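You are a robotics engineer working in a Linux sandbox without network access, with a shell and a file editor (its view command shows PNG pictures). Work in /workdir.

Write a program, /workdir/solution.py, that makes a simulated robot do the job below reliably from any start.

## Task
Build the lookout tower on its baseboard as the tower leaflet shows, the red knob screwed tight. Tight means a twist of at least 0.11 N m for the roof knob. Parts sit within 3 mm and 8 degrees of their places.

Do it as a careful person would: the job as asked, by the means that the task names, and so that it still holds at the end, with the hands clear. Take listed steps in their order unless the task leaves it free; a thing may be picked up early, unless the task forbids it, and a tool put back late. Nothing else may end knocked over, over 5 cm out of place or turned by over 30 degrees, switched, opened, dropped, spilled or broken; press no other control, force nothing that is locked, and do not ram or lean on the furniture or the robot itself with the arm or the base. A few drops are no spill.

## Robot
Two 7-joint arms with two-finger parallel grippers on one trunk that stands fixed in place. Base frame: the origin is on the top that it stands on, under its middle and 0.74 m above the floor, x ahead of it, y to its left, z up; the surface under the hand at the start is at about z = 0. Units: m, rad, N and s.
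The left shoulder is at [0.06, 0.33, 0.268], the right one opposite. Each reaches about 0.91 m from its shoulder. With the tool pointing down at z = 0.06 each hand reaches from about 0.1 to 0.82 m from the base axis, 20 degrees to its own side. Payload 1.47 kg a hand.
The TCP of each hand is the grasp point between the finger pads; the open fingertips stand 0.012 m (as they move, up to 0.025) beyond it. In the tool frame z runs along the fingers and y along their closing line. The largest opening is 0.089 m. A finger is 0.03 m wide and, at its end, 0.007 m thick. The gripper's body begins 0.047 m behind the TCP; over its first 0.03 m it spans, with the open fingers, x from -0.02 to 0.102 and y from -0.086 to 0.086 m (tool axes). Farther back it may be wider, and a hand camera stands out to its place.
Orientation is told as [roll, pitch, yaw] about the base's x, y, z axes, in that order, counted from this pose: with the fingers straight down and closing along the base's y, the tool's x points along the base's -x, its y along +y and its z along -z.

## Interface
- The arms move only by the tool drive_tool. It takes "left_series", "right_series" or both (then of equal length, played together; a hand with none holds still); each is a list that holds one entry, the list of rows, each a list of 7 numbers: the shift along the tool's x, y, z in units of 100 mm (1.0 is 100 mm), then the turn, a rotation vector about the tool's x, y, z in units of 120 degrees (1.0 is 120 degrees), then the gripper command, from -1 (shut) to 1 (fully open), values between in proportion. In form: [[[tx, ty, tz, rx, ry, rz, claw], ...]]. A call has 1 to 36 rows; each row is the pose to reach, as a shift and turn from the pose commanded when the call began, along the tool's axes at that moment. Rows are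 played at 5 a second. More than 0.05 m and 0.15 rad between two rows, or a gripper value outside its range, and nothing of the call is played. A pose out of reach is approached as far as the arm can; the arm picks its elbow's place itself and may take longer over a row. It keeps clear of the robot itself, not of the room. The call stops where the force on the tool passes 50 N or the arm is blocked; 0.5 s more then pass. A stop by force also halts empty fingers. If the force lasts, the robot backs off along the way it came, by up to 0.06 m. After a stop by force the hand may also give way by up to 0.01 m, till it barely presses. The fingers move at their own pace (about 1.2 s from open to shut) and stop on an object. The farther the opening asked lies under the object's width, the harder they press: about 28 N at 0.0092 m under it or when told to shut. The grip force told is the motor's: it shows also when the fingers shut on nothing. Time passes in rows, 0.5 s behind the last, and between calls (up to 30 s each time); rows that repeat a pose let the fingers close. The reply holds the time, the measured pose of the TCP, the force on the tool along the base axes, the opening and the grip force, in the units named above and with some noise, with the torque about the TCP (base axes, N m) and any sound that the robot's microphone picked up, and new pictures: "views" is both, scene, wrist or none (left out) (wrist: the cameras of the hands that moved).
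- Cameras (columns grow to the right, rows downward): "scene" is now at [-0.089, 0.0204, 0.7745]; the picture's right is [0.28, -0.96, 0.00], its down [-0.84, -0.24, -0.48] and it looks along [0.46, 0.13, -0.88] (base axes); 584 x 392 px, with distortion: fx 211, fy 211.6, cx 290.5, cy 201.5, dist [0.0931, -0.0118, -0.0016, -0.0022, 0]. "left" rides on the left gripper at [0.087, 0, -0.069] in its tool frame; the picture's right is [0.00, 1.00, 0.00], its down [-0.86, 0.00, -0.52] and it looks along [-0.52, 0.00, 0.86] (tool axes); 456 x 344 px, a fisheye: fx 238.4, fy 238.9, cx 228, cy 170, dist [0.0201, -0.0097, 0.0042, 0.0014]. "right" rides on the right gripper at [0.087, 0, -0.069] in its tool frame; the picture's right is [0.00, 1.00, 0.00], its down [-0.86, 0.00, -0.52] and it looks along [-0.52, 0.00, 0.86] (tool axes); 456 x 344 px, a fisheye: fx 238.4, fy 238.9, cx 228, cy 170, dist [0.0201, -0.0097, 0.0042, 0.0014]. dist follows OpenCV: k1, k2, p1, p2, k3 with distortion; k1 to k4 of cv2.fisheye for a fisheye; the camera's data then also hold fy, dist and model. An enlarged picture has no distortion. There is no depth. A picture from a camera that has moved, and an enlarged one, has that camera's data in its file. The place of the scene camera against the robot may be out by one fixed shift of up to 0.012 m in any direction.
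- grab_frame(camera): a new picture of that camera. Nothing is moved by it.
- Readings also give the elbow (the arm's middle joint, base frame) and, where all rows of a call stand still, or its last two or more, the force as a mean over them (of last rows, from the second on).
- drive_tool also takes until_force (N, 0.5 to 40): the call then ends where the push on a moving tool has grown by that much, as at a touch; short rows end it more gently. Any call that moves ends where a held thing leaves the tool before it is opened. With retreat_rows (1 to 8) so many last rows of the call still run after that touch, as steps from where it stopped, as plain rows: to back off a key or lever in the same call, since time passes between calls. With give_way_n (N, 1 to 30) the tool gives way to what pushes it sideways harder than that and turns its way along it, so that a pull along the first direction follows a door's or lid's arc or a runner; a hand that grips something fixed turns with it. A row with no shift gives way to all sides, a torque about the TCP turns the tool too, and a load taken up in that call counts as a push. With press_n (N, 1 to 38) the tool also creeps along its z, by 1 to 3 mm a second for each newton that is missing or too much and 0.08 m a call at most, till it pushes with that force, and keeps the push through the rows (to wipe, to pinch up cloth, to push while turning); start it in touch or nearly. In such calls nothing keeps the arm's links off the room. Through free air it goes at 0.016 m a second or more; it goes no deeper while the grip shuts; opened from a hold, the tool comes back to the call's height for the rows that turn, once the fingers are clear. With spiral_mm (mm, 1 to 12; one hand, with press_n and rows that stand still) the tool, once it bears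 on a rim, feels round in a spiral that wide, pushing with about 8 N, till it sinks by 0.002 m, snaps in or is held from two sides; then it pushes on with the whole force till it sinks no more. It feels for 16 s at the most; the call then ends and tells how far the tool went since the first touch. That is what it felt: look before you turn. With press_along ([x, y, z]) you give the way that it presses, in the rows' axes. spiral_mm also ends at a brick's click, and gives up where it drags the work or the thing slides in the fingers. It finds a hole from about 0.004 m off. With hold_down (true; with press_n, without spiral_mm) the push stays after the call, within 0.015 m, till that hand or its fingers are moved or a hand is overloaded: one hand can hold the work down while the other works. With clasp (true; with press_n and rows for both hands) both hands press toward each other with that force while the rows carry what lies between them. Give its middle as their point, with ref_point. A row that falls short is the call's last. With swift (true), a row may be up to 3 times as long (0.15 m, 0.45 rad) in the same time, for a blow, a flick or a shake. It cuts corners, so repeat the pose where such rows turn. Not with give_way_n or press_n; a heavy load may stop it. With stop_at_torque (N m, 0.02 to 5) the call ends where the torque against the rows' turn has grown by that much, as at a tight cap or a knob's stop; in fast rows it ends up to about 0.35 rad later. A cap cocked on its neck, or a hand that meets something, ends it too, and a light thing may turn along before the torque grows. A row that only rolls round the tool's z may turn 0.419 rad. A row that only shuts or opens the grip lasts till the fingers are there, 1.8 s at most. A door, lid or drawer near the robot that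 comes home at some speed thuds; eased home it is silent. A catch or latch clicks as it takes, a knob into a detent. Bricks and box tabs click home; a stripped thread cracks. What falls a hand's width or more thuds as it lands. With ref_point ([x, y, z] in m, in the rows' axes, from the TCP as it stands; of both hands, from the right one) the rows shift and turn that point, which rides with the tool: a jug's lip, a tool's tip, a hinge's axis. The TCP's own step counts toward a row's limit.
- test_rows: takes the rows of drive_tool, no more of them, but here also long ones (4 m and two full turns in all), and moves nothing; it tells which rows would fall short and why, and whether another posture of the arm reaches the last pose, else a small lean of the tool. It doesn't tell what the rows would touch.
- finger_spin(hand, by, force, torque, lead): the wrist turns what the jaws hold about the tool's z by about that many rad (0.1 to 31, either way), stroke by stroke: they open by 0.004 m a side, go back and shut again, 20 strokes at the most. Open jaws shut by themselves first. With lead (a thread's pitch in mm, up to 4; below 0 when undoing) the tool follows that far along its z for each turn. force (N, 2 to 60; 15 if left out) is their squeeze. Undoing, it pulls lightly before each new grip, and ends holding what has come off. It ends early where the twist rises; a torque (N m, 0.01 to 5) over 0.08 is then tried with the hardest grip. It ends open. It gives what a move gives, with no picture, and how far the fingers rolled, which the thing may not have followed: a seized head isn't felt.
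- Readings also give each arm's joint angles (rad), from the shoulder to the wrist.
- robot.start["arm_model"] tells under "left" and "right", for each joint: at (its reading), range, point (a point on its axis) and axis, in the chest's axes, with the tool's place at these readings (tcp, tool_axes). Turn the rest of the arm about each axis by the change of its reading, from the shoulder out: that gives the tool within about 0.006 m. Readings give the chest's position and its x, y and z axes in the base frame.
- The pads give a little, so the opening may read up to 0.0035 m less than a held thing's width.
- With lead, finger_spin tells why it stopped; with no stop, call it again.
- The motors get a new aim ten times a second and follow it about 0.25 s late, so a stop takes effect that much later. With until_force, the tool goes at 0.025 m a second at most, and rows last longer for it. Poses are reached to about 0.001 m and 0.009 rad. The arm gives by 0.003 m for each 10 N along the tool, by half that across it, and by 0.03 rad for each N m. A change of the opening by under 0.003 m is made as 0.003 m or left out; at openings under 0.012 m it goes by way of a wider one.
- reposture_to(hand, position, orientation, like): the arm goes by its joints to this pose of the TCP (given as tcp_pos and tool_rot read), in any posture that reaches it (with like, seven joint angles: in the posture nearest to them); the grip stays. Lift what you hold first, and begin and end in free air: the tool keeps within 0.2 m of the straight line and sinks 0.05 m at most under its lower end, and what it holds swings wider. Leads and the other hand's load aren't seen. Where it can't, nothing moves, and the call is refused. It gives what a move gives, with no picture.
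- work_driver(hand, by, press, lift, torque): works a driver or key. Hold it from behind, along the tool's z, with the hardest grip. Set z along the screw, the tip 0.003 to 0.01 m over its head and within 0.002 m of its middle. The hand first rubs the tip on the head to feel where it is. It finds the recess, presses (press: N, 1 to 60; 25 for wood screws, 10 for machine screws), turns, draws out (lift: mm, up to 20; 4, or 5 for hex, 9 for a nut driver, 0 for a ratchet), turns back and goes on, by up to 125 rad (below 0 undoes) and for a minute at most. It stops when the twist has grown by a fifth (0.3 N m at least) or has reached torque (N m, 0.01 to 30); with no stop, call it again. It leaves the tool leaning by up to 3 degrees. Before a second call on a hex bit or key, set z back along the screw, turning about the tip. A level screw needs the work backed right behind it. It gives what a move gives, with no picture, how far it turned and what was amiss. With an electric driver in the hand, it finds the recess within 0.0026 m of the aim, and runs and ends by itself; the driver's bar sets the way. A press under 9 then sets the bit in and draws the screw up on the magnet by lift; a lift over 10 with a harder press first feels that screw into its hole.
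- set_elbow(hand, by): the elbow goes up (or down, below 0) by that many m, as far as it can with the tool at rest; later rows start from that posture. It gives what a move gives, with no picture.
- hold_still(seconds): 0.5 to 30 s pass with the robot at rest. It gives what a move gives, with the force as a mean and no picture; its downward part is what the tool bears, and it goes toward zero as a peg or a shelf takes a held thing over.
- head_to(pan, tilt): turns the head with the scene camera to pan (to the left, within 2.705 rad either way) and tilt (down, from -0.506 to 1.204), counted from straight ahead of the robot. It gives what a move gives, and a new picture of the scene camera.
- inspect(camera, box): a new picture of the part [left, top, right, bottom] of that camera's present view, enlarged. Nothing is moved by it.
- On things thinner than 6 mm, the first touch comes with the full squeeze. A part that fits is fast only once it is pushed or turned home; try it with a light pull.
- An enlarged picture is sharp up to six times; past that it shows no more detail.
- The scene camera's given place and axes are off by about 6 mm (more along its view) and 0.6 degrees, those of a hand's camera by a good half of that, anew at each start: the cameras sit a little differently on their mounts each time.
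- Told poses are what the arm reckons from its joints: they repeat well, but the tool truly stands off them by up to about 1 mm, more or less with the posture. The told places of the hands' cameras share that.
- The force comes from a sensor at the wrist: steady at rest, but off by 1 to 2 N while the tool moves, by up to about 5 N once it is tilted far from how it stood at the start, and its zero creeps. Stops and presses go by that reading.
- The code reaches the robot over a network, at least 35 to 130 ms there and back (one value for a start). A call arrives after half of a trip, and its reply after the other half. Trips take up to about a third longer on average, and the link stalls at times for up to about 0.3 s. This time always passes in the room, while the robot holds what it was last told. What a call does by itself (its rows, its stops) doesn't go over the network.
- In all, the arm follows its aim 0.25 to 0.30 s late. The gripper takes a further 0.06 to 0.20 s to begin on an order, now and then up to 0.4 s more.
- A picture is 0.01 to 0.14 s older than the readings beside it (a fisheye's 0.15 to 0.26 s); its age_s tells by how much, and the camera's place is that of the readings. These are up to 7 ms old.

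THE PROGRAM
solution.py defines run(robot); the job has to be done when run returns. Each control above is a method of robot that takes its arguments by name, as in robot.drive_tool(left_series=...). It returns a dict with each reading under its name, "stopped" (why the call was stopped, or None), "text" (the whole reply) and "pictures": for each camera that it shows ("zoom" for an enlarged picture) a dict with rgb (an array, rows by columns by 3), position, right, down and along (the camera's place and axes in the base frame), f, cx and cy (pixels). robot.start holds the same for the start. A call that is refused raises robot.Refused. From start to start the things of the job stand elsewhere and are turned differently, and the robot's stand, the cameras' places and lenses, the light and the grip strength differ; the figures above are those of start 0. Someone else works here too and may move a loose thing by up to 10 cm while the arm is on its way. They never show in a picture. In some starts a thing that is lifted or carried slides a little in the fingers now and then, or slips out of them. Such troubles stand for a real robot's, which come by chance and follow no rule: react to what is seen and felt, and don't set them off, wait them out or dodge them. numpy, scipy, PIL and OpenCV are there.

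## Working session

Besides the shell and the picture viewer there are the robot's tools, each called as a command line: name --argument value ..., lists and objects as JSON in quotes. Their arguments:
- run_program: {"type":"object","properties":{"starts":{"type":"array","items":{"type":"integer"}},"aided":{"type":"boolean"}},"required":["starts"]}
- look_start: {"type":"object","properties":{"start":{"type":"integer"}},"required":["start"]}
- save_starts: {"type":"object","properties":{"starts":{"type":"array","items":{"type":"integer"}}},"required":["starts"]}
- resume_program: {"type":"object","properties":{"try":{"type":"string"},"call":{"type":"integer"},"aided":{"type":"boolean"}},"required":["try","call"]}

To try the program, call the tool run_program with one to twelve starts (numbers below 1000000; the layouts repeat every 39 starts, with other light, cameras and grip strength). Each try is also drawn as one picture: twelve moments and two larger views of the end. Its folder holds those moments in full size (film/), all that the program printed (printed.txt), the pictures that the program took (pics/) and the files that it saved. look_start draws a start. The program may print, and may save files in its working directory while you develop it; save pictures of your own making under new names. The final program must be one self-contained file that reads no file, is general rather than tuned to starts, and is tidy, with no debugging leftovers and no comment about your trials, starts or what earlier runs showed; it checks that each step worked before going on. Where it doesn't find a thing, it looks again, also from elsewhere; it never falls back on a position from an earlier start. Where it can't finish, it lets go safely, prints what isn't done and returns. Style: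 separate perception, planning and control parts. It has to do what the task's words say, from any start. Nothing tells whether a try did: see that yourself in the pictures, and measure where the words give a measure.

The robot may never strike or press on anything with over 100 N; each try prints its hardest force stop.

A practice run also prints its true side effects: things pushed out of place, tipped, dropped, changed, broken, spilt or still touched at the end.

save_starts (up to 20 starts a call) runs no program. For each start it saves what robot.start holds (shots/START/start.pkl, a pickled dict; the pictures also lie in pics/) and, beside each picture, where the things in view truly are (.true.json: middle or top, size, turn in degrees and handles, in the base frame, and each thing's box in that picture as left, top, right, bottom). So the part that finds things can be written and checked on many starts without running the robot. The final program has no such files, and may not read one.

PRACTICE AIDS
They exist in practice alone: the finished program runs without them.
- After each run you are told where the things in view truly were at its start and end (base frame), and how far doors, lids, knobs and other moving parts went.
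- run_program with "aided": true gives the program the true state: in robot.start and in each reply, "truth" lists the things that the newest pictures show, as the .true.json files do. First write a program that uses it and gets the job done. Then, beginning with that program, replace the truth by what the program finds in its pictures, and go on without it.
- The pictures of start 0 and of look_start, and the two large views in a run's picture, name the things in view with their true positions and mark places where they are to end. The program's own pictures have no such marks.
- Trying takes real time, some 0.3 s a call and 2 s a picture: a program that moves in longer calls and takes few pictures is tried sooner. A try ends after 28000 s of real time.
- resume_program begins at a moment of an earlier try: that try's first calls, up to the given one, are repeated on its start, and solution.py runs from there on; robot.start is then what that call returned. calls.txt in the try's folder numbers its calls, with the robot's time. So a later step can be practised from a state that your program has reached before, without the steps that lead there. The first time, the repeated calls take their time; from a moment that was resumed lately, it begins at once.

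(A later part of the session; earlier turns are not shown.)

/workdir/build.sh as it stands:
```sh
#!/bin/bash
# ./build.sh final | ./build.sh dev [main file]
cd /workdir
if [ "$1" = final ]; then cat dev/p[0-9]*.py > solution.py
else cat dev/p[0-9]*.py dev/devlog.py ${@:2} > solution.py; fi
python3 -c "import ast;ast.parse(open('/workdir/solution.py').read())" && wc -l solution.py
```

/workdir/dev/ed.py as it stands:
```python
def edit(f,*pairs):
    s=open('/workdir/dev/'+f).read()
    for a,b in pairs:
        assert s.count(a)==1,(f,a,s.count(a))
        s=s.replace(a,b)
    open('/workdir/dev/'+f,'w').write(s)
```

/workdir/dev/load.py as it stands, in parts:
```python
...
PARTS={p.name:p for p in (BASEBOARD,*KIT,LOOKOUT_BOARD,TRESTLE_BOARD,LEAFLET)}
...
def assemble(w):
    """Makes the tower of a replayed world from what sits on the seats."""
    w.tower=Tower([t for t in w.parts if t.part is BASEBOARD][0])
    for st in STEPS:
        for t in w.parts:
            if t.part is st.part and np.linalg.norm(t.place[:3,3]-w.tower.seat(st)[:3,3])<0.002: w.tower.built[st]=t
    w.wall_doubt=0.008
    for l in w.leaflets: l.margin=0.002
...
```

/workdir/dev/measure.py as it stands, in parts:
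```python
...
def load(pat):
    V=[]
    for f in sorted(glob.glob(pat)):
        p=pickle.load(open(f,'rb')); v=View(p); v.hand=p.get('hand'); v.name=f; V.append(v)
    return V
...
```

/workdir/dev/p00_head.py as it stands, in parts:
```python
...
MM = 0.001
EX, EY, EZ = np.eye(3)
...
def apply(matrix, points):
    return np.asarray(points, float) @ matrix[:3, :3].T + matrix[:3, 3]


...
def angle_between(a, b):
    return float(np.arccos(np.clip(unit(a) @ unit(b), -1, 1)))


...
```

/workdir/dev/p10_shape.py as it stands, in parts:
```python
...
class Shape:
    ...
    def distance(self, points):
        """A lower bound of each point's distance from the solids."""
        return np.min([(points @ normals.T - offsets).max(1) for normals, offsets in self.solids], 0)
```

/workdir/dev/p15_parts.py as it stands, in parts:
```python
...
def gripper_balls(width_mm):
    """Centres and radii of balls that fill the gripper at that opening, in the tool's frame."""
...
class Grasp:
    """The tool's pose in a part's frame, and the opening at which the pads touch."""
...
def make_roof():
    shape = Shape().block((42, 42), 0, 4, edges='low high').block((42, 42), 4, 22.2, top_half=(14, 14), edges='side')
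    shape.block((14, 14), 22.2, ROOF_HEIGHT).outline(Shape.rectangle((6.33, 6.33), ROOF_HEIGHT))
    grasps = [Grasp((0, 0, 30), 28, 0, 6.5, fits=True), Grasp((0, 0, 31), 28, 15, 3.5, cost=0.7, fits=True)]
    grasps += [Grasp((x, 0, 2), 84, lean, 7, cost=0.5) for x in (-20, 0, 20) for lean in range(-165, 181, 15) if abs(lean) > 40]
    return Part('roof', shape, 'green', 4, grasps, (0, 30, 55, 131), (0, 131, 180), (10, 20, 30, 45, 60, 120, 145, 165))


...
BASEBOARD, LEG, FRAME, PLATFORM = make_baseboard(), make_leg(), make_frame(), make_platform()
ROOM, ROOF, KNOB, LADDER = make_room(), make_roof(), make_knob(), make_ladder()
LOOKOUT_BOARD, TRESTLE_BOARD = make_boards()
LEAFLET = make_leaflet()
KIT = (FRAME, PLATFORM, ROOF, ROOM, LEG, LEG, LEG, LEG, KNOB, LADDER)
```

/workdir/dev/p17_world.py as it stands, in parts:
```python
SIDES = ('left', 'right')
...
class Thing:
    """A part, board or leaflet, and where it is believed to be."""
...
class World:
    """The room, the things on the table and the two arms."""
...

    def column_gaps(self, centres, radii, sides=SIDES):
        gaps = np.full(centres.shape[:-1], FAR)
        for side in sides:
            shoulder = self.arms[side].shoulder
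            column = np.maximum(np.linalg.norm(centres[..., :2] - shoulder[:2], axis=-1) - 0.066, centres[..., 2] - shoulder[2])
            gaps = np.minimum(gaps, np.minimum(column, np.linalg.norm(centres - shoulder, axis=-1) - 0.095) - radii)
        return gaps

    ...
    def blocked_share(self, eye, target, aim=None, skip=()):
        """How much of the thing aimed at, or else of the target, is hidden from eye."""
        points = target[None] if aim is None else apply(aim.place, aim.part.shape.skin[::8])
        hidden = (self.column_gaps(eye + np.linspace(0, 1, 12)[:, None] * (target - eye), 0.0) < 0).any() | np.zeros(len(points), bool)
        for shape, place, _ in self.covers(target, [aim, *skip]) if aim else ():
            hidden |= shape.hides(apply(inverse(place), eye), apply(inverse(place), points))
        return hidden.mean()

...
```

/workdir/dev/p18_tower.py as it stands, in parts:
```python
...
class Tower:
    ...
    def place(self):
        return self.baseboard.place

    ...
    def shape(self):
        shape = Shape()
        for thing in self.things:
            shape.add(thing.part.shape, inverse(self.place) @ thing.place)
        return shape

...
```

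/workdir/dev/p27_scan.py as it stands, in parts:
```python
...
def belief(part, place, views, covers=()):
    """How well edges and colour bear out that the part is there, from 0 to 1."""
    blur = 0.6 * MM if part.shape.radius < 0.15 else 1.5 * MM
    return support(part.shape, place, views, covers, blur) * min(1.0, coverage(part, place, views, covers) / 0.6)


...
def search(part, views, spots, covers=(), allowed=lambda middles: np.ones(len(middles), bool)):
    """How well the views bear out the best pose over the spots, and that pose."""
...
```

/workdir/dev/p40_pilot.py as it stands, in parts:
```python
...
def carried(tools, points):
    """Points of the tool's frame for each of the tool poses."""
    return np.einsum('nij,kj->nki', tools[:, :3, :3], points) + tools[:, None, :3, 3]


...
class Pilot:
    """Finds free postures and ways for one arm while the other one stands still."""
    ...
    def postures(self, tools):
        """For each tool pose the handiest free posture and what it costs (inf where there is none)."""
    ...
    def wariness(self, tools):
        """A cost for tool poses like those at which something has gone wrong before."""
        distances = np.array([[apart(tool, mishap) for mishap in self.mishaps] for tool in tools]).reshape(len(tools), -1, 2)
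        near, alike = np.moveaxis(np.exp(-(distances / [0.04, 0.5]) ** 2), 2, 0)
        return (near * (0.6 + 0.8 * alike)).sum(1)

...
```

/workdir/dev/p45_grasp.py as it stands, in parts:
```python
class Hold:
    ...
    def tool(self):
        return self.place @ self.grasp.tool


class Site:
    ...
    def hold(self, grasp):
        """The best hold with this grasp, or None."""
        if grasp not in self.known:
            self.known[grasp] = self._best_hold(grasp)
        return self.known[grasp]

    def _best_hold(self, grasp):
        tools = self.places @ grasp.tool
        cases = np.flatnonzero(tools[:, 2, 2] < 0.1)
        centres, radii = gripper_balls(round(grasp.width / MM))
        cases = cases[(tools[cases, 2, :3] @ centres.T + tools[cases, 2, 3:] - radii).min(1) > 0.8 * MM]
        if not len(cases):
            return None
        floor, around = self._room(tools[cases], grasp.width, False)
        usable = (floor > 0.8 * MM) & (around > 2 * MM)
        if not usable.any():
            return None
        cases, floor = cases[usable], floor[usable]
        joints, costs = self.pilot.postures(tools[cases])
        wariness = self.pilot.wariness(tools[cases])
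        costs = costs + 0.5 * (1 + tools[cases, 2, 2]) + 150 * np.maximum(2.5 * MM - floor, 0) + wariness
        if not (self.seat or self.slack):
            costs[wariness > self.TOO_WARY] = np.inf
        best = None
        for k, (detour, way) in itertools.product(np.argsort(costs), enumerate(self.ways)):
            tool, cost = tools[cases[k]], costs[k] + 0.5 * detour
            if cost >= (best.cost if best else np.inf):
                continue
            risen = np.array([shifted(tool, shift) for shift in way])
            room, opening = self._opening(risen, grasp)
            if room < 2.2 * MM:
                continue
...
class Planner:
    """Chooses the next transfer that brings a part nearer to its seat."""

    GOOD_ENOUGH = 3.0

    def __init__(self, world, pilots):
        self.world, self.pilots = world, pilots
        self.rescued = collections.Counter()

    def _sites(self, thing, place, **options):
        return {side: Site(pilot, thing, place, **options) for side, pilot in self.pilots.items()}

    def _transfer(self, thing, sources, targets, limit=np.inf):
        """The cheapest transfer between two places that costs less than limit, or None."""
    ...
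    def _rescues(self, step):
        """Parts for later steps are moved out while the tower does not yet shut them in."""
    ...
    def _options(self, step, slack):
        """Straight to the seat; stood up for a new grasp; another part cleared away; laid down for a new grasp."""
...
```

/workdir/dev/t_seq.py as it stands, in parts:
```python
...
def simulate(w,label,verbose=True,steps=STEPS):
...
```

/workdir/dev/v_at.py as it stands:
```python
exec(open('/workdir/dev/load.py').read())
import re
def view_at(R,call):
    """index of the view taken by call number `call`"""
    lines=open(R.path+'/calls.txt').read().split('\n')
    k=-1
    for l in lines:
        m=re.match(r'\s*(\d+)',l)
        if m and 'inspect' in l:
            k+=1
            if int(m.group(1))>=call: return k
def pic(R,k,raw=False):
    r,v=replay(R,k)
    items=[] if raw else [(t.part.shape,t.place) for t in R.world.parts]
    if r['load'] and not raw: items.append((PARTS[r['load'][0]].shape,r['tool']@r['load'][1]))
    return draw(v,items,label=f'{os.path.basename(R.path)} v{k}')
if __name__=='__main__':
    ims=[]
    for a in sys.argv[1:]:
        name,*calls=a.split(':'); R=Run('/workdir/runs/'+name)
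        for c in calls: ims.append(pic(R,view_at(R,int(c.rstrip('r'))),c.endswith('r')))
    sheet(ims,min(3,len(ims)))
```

```bash
cd /workdir && cat > dev/t_self3.py <<'EOF'
import re,sys
sys.path.insert(0,'/workdir/dev')
from load import *
np.set_printoptions(precision=0,suppress=True,linewidth=200)
d='/workdir/runs/020_start30'
start=pickle.load(open(d+'/start.pkl','rb')); w=World(start,0.9); w.leaflets=[]
out=pickle.load(open(d+'/probe.pkl','rb'))
tab=collections.defaultdict(list)
for e in out:
    m=re.search(r'\(row (\d+): ([^;]*); short by ([\d.]+)',e['text'])
    side=e['side']; P=Pilot(w,side); P.other_joints=e['joints'][P.other_side]
    T=np.array(e['targets'])
    r='  - ' if not m else '%3.0f%s'%(1000*(0.24-0.005*(int(m[1])-1)+float(m[3])),{'the arm would meet the other arm':'o',"the arm would meet the robot's body":'b',"the arm would meet itself":'s'}.get(m[2],'j'))
    j,c=P.postures(T); hg=w.column_gaps(carried(T,gripper_balls(89)[0]),gripper_balls(89)[1]).min(1)
    ok=np.isfinite(c)&(hg>0.002)
    k=np.argmin(np.append(ok,False))
    why='' if k==len(T) else 'H' if hg[k]<=0.002 else 'L'
    tab[(round(np.degrees(e['b'])),round(np.degrees(e['yaw'])))].append(f"{r}/{240-5*(k-1):3d}{why}")
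for k in tab: print(str(k).ljust(12),*tab[k],sep='   ')
print({m for e in out for m in re.findall(r'row \d+: ([^;]*);',e['text'])})
EOF
python3 dev/t_self3.py
```

```text
(-15, 0)       110b/175L   100b/140L   102b/135H
(-15, 35)      120b/175L   122b/155L   111b/135H
(-15, -35)     125b/175L   121b/145L   107b/135H
(-15, 70)      149b/195L   141b/190L   133b/160H
(-30, 0)        81b/110L    83b/ 80H    78b/105H
(-30, 35)      115b/115L   119b/110H   112b/115H
(-30, -35)     114b/115L   119b/110H   108b/115H
(-30, 70)      139b/150L   137b/150L   130b/140H
(-45, 0)        82b/ 75H    79b/ 75H    78b/ 80H
(-45, 35)      116b/110H   114b/110H   112b/110H
(-45, -35)     116b/110H   114b/110H   109b/110H
(-60, 0)        85b/ 70    78b/ 70    74b/ 70
(-60, 35)      120b/105H   113b/105H   109b/105H
(-60, -35)     120b/105H   112b/105H   106b/105H
(30, 35)       118b/245L   119b/130H   120b/150H
(30, -35)      121b/245L   119b/130H   110b/150H
(30, 70)       139b/160L   137b/150L   130b/140H
(45, 35)       116b/185L   114b/245L   112b/125H
(45, -35)      116b/185L   114b/245L   109b/125H
(60, 35)       120b/105H   113b/180L   109b/220L
(60, -35)      120b/105H   112b/180L   106b/220L
{"the arm would meet the robot's body"}
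```

```bash
cd /workdir && cat > solution.py <<'EOF'
import numpy as np
from scipy.spatial.transform import Rotation
def run(robot):
    s = robot.start
    R = Rotation.from_euler('xyz', s['left_tool_rot']).as_matrix() @ np.diag([-1., 1, -1])
    p = np.array(s['left_tcp_pos']); print(p, s['left_joint angles'])
    rises = np.concatenate([np.arange(0, 40, 8), np.arange(40, 150, 15), np.arange(160, 181, 20)]) / 1000
    for side in (0.08,):
        way = [np.array([0.166 + side * np.clip((r - 0.016) / 0.084, 0, 1), 0.332, 0.0956 + r]) for r in rises]
        for name, pts in (('down', way[::-1]), ('both', way[::2][::-1] + way[::2])):
            rows = [[*map(float, R.T @ (q - p) * 10), 0, 0, 0, -0.06] for q in pts]
            print(name, len(rows), robot.test_rows(left_series=[rows])['text'])
EOF
grep -n '^16[4-6] ' runs/019_start30/calls.txt
```

```text
164:164 320.9 s drive_tool
165:165 323.7 s reposture_to
166:166 323.8 s test_rows
```

resume_program --try "019_start30" --call 165

```text
start 30: the program ran to its end; ended at 324 s after 2 calls; force stops 0; side effects: none; picture: runs/021_start30/film.png
truly, at the start (base frame, m): tower baseboard middle [0.283, -0.067, 0.018], turned 159.0 degrees; tower leg middle [0.188, 0.402, 0.067], turned -94.0 degrees; tower leg middle [0.184, 0.341, 0.067], turned -94.0 degrees; tower leg middle [0.18, 0.279, 0.067], turned -94.0 degrees; tower leg middle [0.176, 0.217, 0.067], turned -94.0 degrees; brace frame middle [0.325, 0.35, 0.022], turned -94.0 degrees; tower platform middle [0.218, -0.307, 0.061], turned 25.0 degrees; lookout room middle [0.437, -0.443, 0.031], turned -148.0 degrees; tower roof middle [0.445, -0.288, 0.027], turned -91.0 degrees; toy ladder middle [0.221, 0.186, 0.077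], turned -54.0 degrees; roof knob middle [0.22, -0.478, 0.021], turned 76.0 degrees; long rough log middle [0.218, -0.77, 0.137], turned -91.0 degrees; short rough log middle [0.172, -0.75, 0.137], turned -91.0 degrees; shortest rough log middle [0.125, -0.74, 0.137], turned -90.0 degrees; longest rough log middle [0.305, -0.8, 0.137], turned -89.0 degrees; long notched log middle [0.372, -0.749, 0.145], turned -90.0 degrees
truly, at the end (base frame, m): tower baseboard middle [0.283, -0.067, 0.018], turned 159.0 degrees; tower leg middle [0.324, -0.06, 0.079], turned -119.0 degrees; tower leg middle [0.163, 0.331, 0.067], turned -117.0 degrees; tower leg middle [0.257, -0.035, 0.079], turned -19.0 degrees; tower leg middle [0.176, 0.217, 0.067], turned -94.0 degrees; brace frame middle [0.325, 0.35, 0.022], turned -94.0 degrees; tower platform middle [0.218, -0.307, 0.061], turned 25.0 degrees; lookout room middle [0.437, -0.443, 0.031], turned -148.0 degrees; tower roof middle [0.445, -0.288, 0.027], turned -91.0 degrees; toy ladder middle [0.221, 0.186, 0.077], turned -54.0 degrees; roof knob middle [0.22, -0.478, 0.021], turned 76.0 degrees; trestle board middle [0.272, 0.304, 0.009], turned -94.0 degrees; long notched log middle [0.372, -0.749, 0.145], turned -90.0 degrees; short rough log middle [0.172, -0.75, 0.137], turned -91.0 degrees; long rough log middle [0.218, -0.77, 0.137], turned -91.0 degrees; shortest rough log middle [0.125, -0.74, 0.137], turned -90.0 degrees
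[0.2459 0.332  0.2756] [0.084, -0.555, -0.002, 2.398, -0.066, 1.815, -0.127]
down 15 left hand would fall short: row 14, 15 (row 14: the arm would meet the robot's body; short by 0.004 m and 0.0 rad; no clear posture reaches the last pose from here; it does with the tool turned by [-0.384, -0.297, 0.192] rad about the base axes)
both 16 left hand would fall short: row 8, 9 (row 8: the arm would meet the robot's body; short by 0.012 m and 0.0 rad; another posture of the arm reaches the last pose)
```

```bash
cd /workdir && for s in 3 7 9 11 12 25 33 37 30; do echo "== $s"; grep -E '^#' runs/019_start$s/log.txt | awk '{n=substr($1,2)+0} n>58' | grep -E -B1 -A2 'TROUBLE' | grep -v -E '^--|review|cannot get down|transfer leg [34] leg at \[0.16' | sed -e 's/np.float64//g' -e 's/array//' | cut -c1-140; done
```

```text
== 3
#264 around knob 0.27
#264 TROUBLE lookout room something has been moved
#274 find knob 0.86 (([ 0.3504, -0.2602,  0.0188]), (79.77913152537435))
== 7
#248 follow platform [-0.91,-0.41,-0.] 0.16
#248 TROUBLE platform the platform is not where it was
#259 find platform 0.89 (([ 0.1173, -0.1054,  0.0006]), (0.23403728476805266))
== 9
#276 follow lookout room [-3.72,0.22,0.] 0.16
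#276 TROUBLE lookout room the lookout room is not where it was
#287 find lookout room 0.8 (([ 0.2597, -0.384 ,  0.0081]), (0.2954237818265813))
== 11
#325 follow knob [-1.1,2.98,-0.] 0.87
#325 TROUBLE knob the knob is not where it was
#335 transfer knob knob at [ 0.299 -0.435  0.022] tilt 80 right 24deg/54/1.8>60deg/54/0.7 REST[ 0.38 -0.44]
== 12
#93 follow ladder [-0.64,-8.92,-0.] 0.21
#93 TROUBLE leg 1 the ladder is not where it was
#104 find ladder 0.83 (([0.1644, 0.2215, 0.011 ]), (92.49535495906302))
== 25
#306 follow roof [-2.95,-0.96,0.] 0.15
#306 TROUBLE roof the roof is not where it was
#317 find roof 0.86 (([ 0.3083, -0.0975,  0.0136]), (178.82101657413753))
#331 follow roof [0.91,1.15,-0.] 0.08
#331 TROUBLE roof the roof is not where it was
#341 find roof 0.81 (([ 0.3079, -0.0977,  0.0098]), (0.27052681780692545))
#377 follow knob [-1.58,5.57,-0.] 0.65
#377 TROUBLE knob the knob is not where it was
#387 transfer knob knob at [ 0.418 -0.292  0.016] tilt 108 right 15deg/54/0.7>24deg/54/0.1 REST[ 0.36 -0.23]
== 33
#93 width 0.0139 0.014
#94 TROUBLE leg 1 the leg slipped out of the fingers
#104 tower [0.,0.01,-0.06] 0.02899 0.89
#104 find leg 0 False
#222 load 0.9 [-0.63,0.11,0.1] [0.03,0.28,-0.01]
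#223 TROUBLE leg 4 the leg slipped out of the fingers
#232 tower [-0.32,-0.28,0.] 0.1169 0.9
#232 seat leg 3 [-0.21,-0.05,0.23] 0 0.93
#522 load 0.85 [0.38,0.07,0.63] [0.25,-0.84,-0.05]
#524 TROUBLE ladder the ladder slipped out of the fingers
#533 tower [0.14,-0.12,0.03] 0.1792 0.78
#533 find ladder 0.61 (([0.402 , 0.2218, 0.2526]), (73.60987819973955))
== 37
#326 follow knob [3.01,-2.09,-0.] 0.79
#326 TROUBLE knob the knob is not where it was
#336 transfer knob knob at [ 0.443 -0.324  0.022] tilt 79 left 24deg/54/0.1>60deg/54/0.6 REST[ 0.38 -0.32]
#451 load 0.84 [-2.49,-0.47,1.32] [-0.09,0.36,0.05]
#454 TROUBLE ladder the ladder slipped out of the fingers
#463 tower [0.31,-0.36,-0.06] -0.009935 0.77
#463 find ladder 0.25 (([0.2978, 0.0722, 0.1623]), (4.248614745855761))
== 30
#112 width 0.014 0.014
#113 TROUBLE leg 2 the leg slipped out of the fingers
#124 tower [-1.02,-0.18,-0.08] 0.1257 0.78
#124 seat leg 1 [-0.06,0.28,-0.74] 0.1 0.9
#187 transfer leg 3 leg at [0.175 0.219 0.067] tilt 0 left 45deg/32/1.6>45deg/42/0.1 REST[0.36 0.12]
#254 transfer leg 4 brace frame at [0.325 0.352 0.022] tilt 1 left 1deg/52/0.2>0deg/52/1.7 REST[0.14 0.1 ]
#285 around brace frame 0.3
#285 TROUBLE leg 4 something has been moved
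#297 find brace frame 0.94 (([ 0.1415,  0.1018, -0.0016]), (0.3587692479480983))
```

```bash
cd /workdir && git status 2>/dev/null | head -1; cat dev/p27_scan.py; grep -n 'TOO_WARY\|SELF_GUARD' dev/p*.py
```

```text
SURE, FAIR = 0.7, 0.52


class Scan:
    """Tries a part in very many poses against one view's edges."""

    DIRECTIONS = 8
    UNKNOWN = 0.2

    def __init__(self, view, part, tolerance, covers):
        self.view, self.part = view, part
        scale = view.scale_at(view.on_level([view.centre], 0.03)[0])
        self.masked = view.masked(covers)
        coloured = view.shows(part.colour) & ~self.masked
        strength, angle = view.edges
        strength = strength * ndimage.binary_dilation(coloured, iterations=4)
        self.maps = np.array([self._evidence(strength * (np.abs(wrap(angle - k * np.pi / self.DIRECTIONS, np.pi)) < 0.33),
                                             tolerance * scale) for k in range(self.DIRECTIONS)])
        self.maps[:, self.masked] = self.UNKNOWN
        self.maps[:, [0, -1]] = self.maps[:, :, [0, -1]] = self.UNKNOWN
        thin = part in (LADDER, LEG, KNOB)
        window = 2 * int(scale * (0.011 if thin else 0.55 * part.shape.radius)) + 1
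        signs = 6 * strength if part is LADDER else coloured
        self.likeness = np.minimum(cv2.blur(signs.astype(np.float32), (window, window)) / 0.3, 1)
        self.openness = cv2.blur((~self.masked).astype(np.float32), (window, window))
        matrix = np.array([[view.focal[0], 0, view.centre[0] + 0.5], [0, view.focal[1], view.centre[1] + 0.5], [0, 0, 1]])
        self.matrix = matrix @ view.camera[:3, :3].T

    @staticmethod
    def _evidence(strength, reach):
        """Near 1 close to an edge, less where edges lie so thick that any guess would meet one."""
        size = 2 * int(round(reach)) + 1
        near = cv2.dilate(strength.astype(np.float32), cv2.getStructuringElement(cv2.MORPH_ELLIPSE, (size, size)))
        near = cv2.GaussianBlur(near, (0, 0), 0.5 * reach)
        return near - 0.6 * cv2.blur(near, (7 * size, 7 * size))

    def hints(self, points):
        """How much it looks like the part at these points, and how far the view can tell."""
        pixels = self.view.project(points)
        weight = self.view.inside(pixels) * self.view.sample(pixels, self.openness) ** 2
        return self.view.sample(pixels, self.likeness) * weight, weight

    def scores(self, attitudes, middles):
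        """The edges' evidence for each attitude with the part's middle at each of some nearby points."""
        directions, points, tangents = self.part.shape.aspects
        centre = middles.mean(0) - self.view.eye
        aspect = (-unit(centre) @ attitudes @ directions.T).argmax(1)
        offsets, along = (np.einsum('ij,ajk,ank->ani', self.matrix, attitudes, table[aspect], optimize=True)
                          for table in (points, tangents))
        near = offsets + self.matrix @ centre
        course = along[..., :2] * near[..., 2:] - near[..., :2] * along[..., 2:]
        layer = np.round(np.arctan2(course[..., 0], -course[..., 1]) * self.DIRECTIONS / np.pi).astype(int) % self.DIRECTIONS
        spots = ((middles - self.view.eye) @ self.matrix.T).astype(np.float32)
        u, v, w = (offsets[:, None, :, k].astype(np.float32) + spots[None, :, None, k] for k in range(3))
        height, width = self.maps.shape[1:]
        w = np.maximum(w, 1e-3)
        index = np.clip(v / w, 0, height - 1).astype(np.int32) * width + np.clip(u / w, 0, width - 1).astype(np.int32)
        return self.maps.ravel().take(index + (layer * height * width).astype(np.int32)[:, None]).mean(2)


def guesses(part, scans, spots, stances, tolerance, allowed):
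    """Poses in which the part may rest over the spots, the likeliest first."""
    found = []
    for stance in stances:
        attitudes = part.attitudes(stance, tolerance)
        middles = spots - EZ * ((part.shape.corners - part.shape.middle) @ attitudes[0].T)[:, 2].min()
        votes, weights = np.swapaxes([scan.hints(middles) for scan in scans], 0, 1)
        hints = votes.sum(0) / (weights.sum(0) + min(0.4, 0.1 * len(scans)))
        chosen = np.flatnonzero(hints > 0.45)
        chosen = chosen[allowed(middles[chosen])]
        chosen = chosen[np.argsort(-hints[chosen], kind='stable')[:7000]]
        tiles = np.unique(np.floor(middles[chosen, :2] / (16 * tolerance)), axis=0, return_inverse=True)[1].ravel()
        for tile in np.unique(tiles):
            cases = chosen[tiles == tile]
            seeing = [scan for scan, weight in zip(scans, weights) if weight[cases].max() > 0.2] or scans
            scores = np.sum([scan.scores(attitudes, middles[cases]) for scan in seeing], 0) / (len(seeing) + 1)
            for k in np.argsort(-scores.max(1))[:max(3, len(attitudes) // 8)]:
                spot = middles[cases[scores[k].argmax()]]
                found.append((scores[k].max(), pose(spot - attitudes[k] @ part.shape.middle, attitudes[k])))
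    kept = []
    for _, place in sorted(found, key=lambda entry: -entry[0])[:150]:
        if all(part.mismatch(place, other) > min(4 * tolerance, 0.4 * part.shape.radius) for other in kept):
            kept.append(place)
            yield place


def coverage(part, place, views, covers):
    """The share of the part's silhouette that has its colour."""
    good = total = 0
    for view in views:
        area = view.silhouette(part.shape, place) & ~view.masked(covers)
        good, total = good + (area & view.shows(part.colour)).sum(), total + area.sum()
    return good / (total + 30)


def belief(part, place, views, covers=()):
    """How well edges and colour bear out that the part is there, from 0 to 1."""
    blur = 0.6 * MM if part.shape.radius < 0.15 else 1.5 * MM
    return support(part.shape, place, views, covers, blur) * min(1.0, coverage(part, place, views, covers) / 0.6)


def facing(views, shape, place):
    """The views that hold some of the shape."""
    return [view for view in views if view.inside(view.project(apply(place, shape.skin))).mean() > 0.1]


def search(part, views, spots, covers=(), allowed=lambda middles: np.ones(len(middles), bool)):
    """How well the views bear out the best pose over the spots, and that pose."""
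    tolerance = max(3 * MM, 0.03 * part.shape.radius)
    doubt = spread((10, 10, 0.5), (0.2, 0.2, 10)) if part.shape.radius > 0.1 else spread(10, 15)
    scans = [Scan(view, part, tolerance, covers) for view in views]
    best = (0.0, None)
    for stances in part.stances:
        for guess in itertools.islice(guesses(part, scans, spots, stances, tolerance, allowed), 8):
            near = facing(views, part.shape, guess)
            place = fit(part.shape, guess, near, (tolerance, *COARSE[1:]), doubt, covers=covers)
            best = max(best, (belief(part, place, near, covers), place), key=lambda entry: entry[0])
        if best[0] > SURE:
            break
    return best


def share_showing(views, points, test):
    """For each row of points, the share of their sightings at which the test of a view's tints holds."""
    hits = total = 0.0
    for view in views:
        pixels = view.project(points)
        seen = view.inside(pixels) & view.open_to(points.reshape(-1, 3)).reshape(points.shape[:-1])
        hits = hits + (seen * view.sample(pixels, test(view).astype(np.float32))).sum(-1)
        total = total + seen.sum(-1)
    return (hits + 0.5) / (total + 1)


def best_border(offsets, shares, inner, outer):
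    """The offset at which the shares drop most clearly between the inner and the outer stretches."""
    def mean(offset, stretches):
        return np.mean([np.interp(offset + np.linspace(*stretch, 8), offsets, shares) for stretch in stretches])
    return max(np.arange(-0.06, 0.06, 0.001), key=lambda offset: mean(offset, inner) - mean(offset, outer) - 0.3 * abs(offset))


def centre_leaflet(views, place):
    """Slides a leaflet along its foot until its white margin ends where the views show it."""
    offsets = np.arange(-0.31, 0.31, 0.002)
    foot = np.stack([apply(place, np.outer(offsets, EY) + [-0.0965 + 0.36 * z, 0, z]) for z in (0.003, 0.006)], 1)
    shares = share_showing(views, foot, lambda view: view.shows('grey'))
    slide = best_border(offsets, shares, [(-0.21, -0.18), (0.18, 0.21)], [(-0.24, -0.21), (0.21, 0.24)])
    return place @ pose(EY * slide)


def find_wall(views, about):
    """The y at which the green table ends on the left."""
    offsets = np.arange(-0.09, 0.09, 0.002)
    strip = table_points(np.arange(0.0, 0.5, 0.01), about + offsets).swapaxes(0, 1)
    return about + best_border(offsets, share_showing(views, strip, lambda view: view.shows('table')), [(-0.02, 0)], [(0, 0.02)])
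dev/p40_pilot.py:39:    SELF_GUARD = 0.048
dev/p40_pilot.py:67:                world.column_gaps(hand, self.HAND_RADII + self.SELF_GUARD, [self.other_side]).min(1),
dev/p45_grasp.py:18:    TOO_WARY = 1.7
dev/p45_grasp.py:104:            costs[wariness > self.TOO_WARY] = np.inf
```

```bash
cd /workdir/dev && cat > /tmp/e4.py <<'EOF'
import sys; sys.path.insert(0,'/workdir/dev')
from ed import edit
edit('p27_scan.py',
("""            best = max(best, (belief(part, place, near, covers), place), key=lambda entry: entry[0])
""","""            before, after = (apply(trial, part.shape.corners)[:, 2].min() for trial in (guess, place))
            if after > before - 0.013:
                best = max(best, (belief(part, place, near, covers), place), key=lambda entry: entry[0])
"""))
edit('p17_world.py',
("""    def column_gaps(self, centres, radii, sides=SIDES):
""","""    def column_gaps(self, centres, radii, sides=SIDES):
        \"\"\"How far each ball stays off the arms' columns and shoulders, with the room that the robot itself keeps there.\"\"\"
"""),
("axis=-1) - 0.066, centres","axis=-1) - 0.079, centres"),
("(target - eye), 0.0) < 0)","(target - eye), 0.0) < -0.013)"))
edit('p40_pilot.py',
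("    SELF_GUARD = 0.048\n","    SHOULDER_BULGE = 0.143\n"),
("""                world.column_gaps(hand, self.HAND_RADII + self.SELF_GUARD, [self.other_side]).min(1),
                world.column_gaps(centres[outer], radii[4:], [self.side]).min(1) + 0.012,
""","""                (np.linalg.norm(hand - world.arms[self.other_side].shoulder, axis=2) - self.HAND_RADII).min(1) - self.SHOULDER_BULGE,
                world.column_gaps(centres[outer], radii[4:], [self.side]).min(1) + 0.012,
"""),
("""        return (near * (0.6 + 0.8 * alike)).sum(1)""","""        return (near * (0.5 + alike)).sum(1)"""))
edit('p45_grasp.py',
("    TOO_WARY = 1.7\n",""),
("""        wariness = self.pilot.wariness(tools[cases])
        costs = costs + 0.5 * (1 + tools[cases, 2, 2]) + 150 * np.maximum(2.5 * MM - floor, 0) + wariness
        if not (self.seat or self.slack):
            costs[wariness > self.TOO_WARY] = np.inf
""","""        costs = costs + 0.5 * (1 + tools[cases, 2, 2]) + 150 * np.maximum(2.5 * MM - floor, 0) + self.pilot.wariness(tools[cases])
"""),
("""    GOOD_ENOUGH = 3.0
""","""    GOOD_ENOUGH = 3.0
    TOO_WARY = 1.8
"""),
('''or None."""
        return next(filter(None, itertools.chain(self._rescues(step), self._options(step, 0.0), self._options(step, 4 * MM))), None)
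''','''or None.

        A grasp that has gone wrong more than once is only tried again if all other options have fared as badly.
        """
        doubtful = []
        for transfer in filter(None, itertools.chain(self._rescues(step), self._options(step, 0.0), self._options(step, 4 * MM))):
            wariness = self.pilots[transfer.side].wariness([transfer.pick.tool])[0]
            if wariness < self.TOO_WARY:
                return transfer
            doubtful.append((wariness + 0.1 * transfer.cost, transfer))
        return min(doubtful, key=lambda entry: entry[0], default=(0, None))[1]
'''))
edit('p15_parts.py',
("""    grasps += [Grasp((x, 0, 2), 84,""","""    for lean, x in ((30, 7), (45, 3), (45, -3), (60, -7)):
        cos, sin = np.cos(np.radians(lean)), np.sin(np.radians(lean))
        grasps += [Grasp((0, 0, 30), 28, sign * lean, 6.8 * cos - x * sin, sign * (x * cos + 6.8 * sin - 15), cost=1.0) for sign in (1, -1)]
    grasps += [Grasp((x, 0, 2), 84,"""))
EOF
python3 /tmp/e4.py; python3 t_self2.py | awk '{ if ($(NF-2)>=6 && $NF>=2 && $7==1) print }'; python3 t_self3.py; python3 - <<'EOF'
exec(open('/workdir/dev/load.py').read())
for g in ROOF.grasps:
    if g.width<0.03:
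        c,r=gripper_balls(28); P=apply(g.tool,c)
        P[:,1]+=np.sign(P[:,1])*0.0005
        print(np.degrees(angle_between(g.tool[:3,2],-EZ)).round(), (1000*np.sort(ROOF.shape.distance(P)-r)[:2]).round(1), (1000*(P[:,2]-r).min()).round(1))
EOF
```

```text
(-15, 0)       110b/175L   100b/140L   102b/135H
(-15, 35)      120b/175L   122b/155L   111b/135H
(-15, -35)     125b/175L   121b/145L   107b/135H
(-15, 70)      149b/195L   141b/190L   133b/160H
(-30, 0)        81b/110L    83b/ 90H    78b/105H
(-30, 35)      115b/120H   119b/120H   112b/120H
(-30, -35)     114b/120H   119b/120H   108b/120H
(-30, 70)      139b/150L   137b/150L   130b/140H
(-45, 0)        82b/ 90H    79b/ 90H    78b/ 90H
(-45, 35)      116b/120H   114b/120H   112b/120H
(-45, -35)     116b/120H   114b/120H   109b/120H
(-60, 0)        85b/ 90H    78b/ 90H    74b/ 90H
(-60, 35)      120b/120H   113b/120H   109b/120H
(-60, -35)     120b/120H   112b/120H   106b/120H
(30, 35)       118b/245L   119b/130H   120b/150H
(30, -35)      121b/245L   119b/130H   110b/150H
(30, 70)       139b/160L   137b/150L   130b/140H
(45, 35)       116b/185L   114b/245L   112b/125H
(45, -35)      116b/185L   114b/245L   109b/125H
(60, 35)       120b/120H   113b/180L   109b/220L
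(60, -35)      120b/120H   112b/180L   106b/220L
{"the arm would meet the robot's body"}
0.0 [0.5 0.5] 23.5
15.0 [0.5 0.5] 23.8
30.0 [0.5 0.5] 23.4
30.0 [0.5 0.5] 23.4
45.0 [0.5 0.5] 23.4
45.0 [0.5 0.5] 23.4
45.0 [0.5 0.5] 23.4
45.0 [0.5 0.5] 23.4
60.0 [0.5 0.5] 23.4
60.0 [0.5 0.5] -8.6
```

```bash
cd /workdir/dev && cat > t_at.py <<'EOF'
"""t_at.py run:call ... : plans the rest of the job from the world as it was believed at that call"""
import sys; ARGS=sys.argv[1:]
exec(open('/workdir/dev/t_seq.py').read().split("if __name__")[0]); exec(open('/workdir/dev/v_at.py').read().split("if __name__")[0].split('\n',1)[1]); exec(open('/workdir/dev/why.py').read())
def world_at(name,call):
    path='/workdir/runs/'+name; start=pickle.load(open(path+'/start.pkl','rb'))
    R=type('R',(),dict(path=path)); r=pickle.load(open(path+'/v%03d.pkl'%view_at(R,call),'rb'))
    ts=[Thing(PARTS[n],P) for n,P in r['parts']]
    steamer=max((t for t in ts if t.part is LEAFLET),key=lambda t:t.place[1,3])
    w=World(start,round((steamer.place[1,3]+0.365)/0.05)*0.05)
    w.leaflets=[t for t in ts if t.part is LEAFLET]; w.boards=[t for t in ts if t.part in (LOOKOUT_BOARD,TRESTLE_BOARD)]
    w.parts=[t for t in ts if t.part in (BASEBOARD,*KIT)]; assemble(w)
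    return w
if __name__=='__main__':
    for a in ARGS:
        name,call=a.split(':'); w=world_at(name,int(call)); print('wall',w.wall)
        simulate(w,a,True,w.tower.steps_left)
EOF
(timeout 550 python3 t_at.py 019_start32:386 > /tmp/a.txt 2>&1 & timeout 550 python3 t_at.py 019_start30:170 > /tmp/b.txt 2>&1; wait); cat /tmp/a.txt /tmp/b.txt | cut -c1-1000
```

```text
wall 0.65
019_start32:386 10s roof r 36°/56/0.7>45°/56/0.1 REST[ 0.3  -0.36]t0 4s | roof r 15°/56/0.2>15°/56/0.0 | knob r 33°/54/1.5>50°/54/0.6 REST[ 0.34 -0.38]t0 4s | knob r 0°/54/0.3>0°/54/0.0 | ladde l 15°/68/0.0>15°/68/0.1
wall 0.55
019_start30:170 51s leg l 45°/32/1.5>45°/42/0.1 REST[0.38 0.12]t0 3s | leg l 0°/42/0.0>0°/42/0.1 | leg l 45°/42/0.6>45°/42/0.1 REST[0.38 0.12]t0 3s | leg l 0°/42/0.0>0°/42/0.0 | brace l 1°/52/0.2>0°/52/0.0 | platf r 30°/40/1.4>30°/40/0.1 | looko r 0°/84/0.0>0°/84/0.3 | roof r 0°/56/0.0>0°/56/0.0 | knob r 15°/54/0.2>15°/54/0.0 REST[ 0.28 -0.42]t81 28s | knob r 21°/54/0.4>60°/54/1.1 REST[ 0.28 -0.44]t0 14s | knob r 0°/54/1.2>0°/54/0.0 | ladde l 30°/68/0.1>30°/68/0.1
```

```bash
cd /workdir && ./build.sh dev
```

```text
2671 solution.py
```

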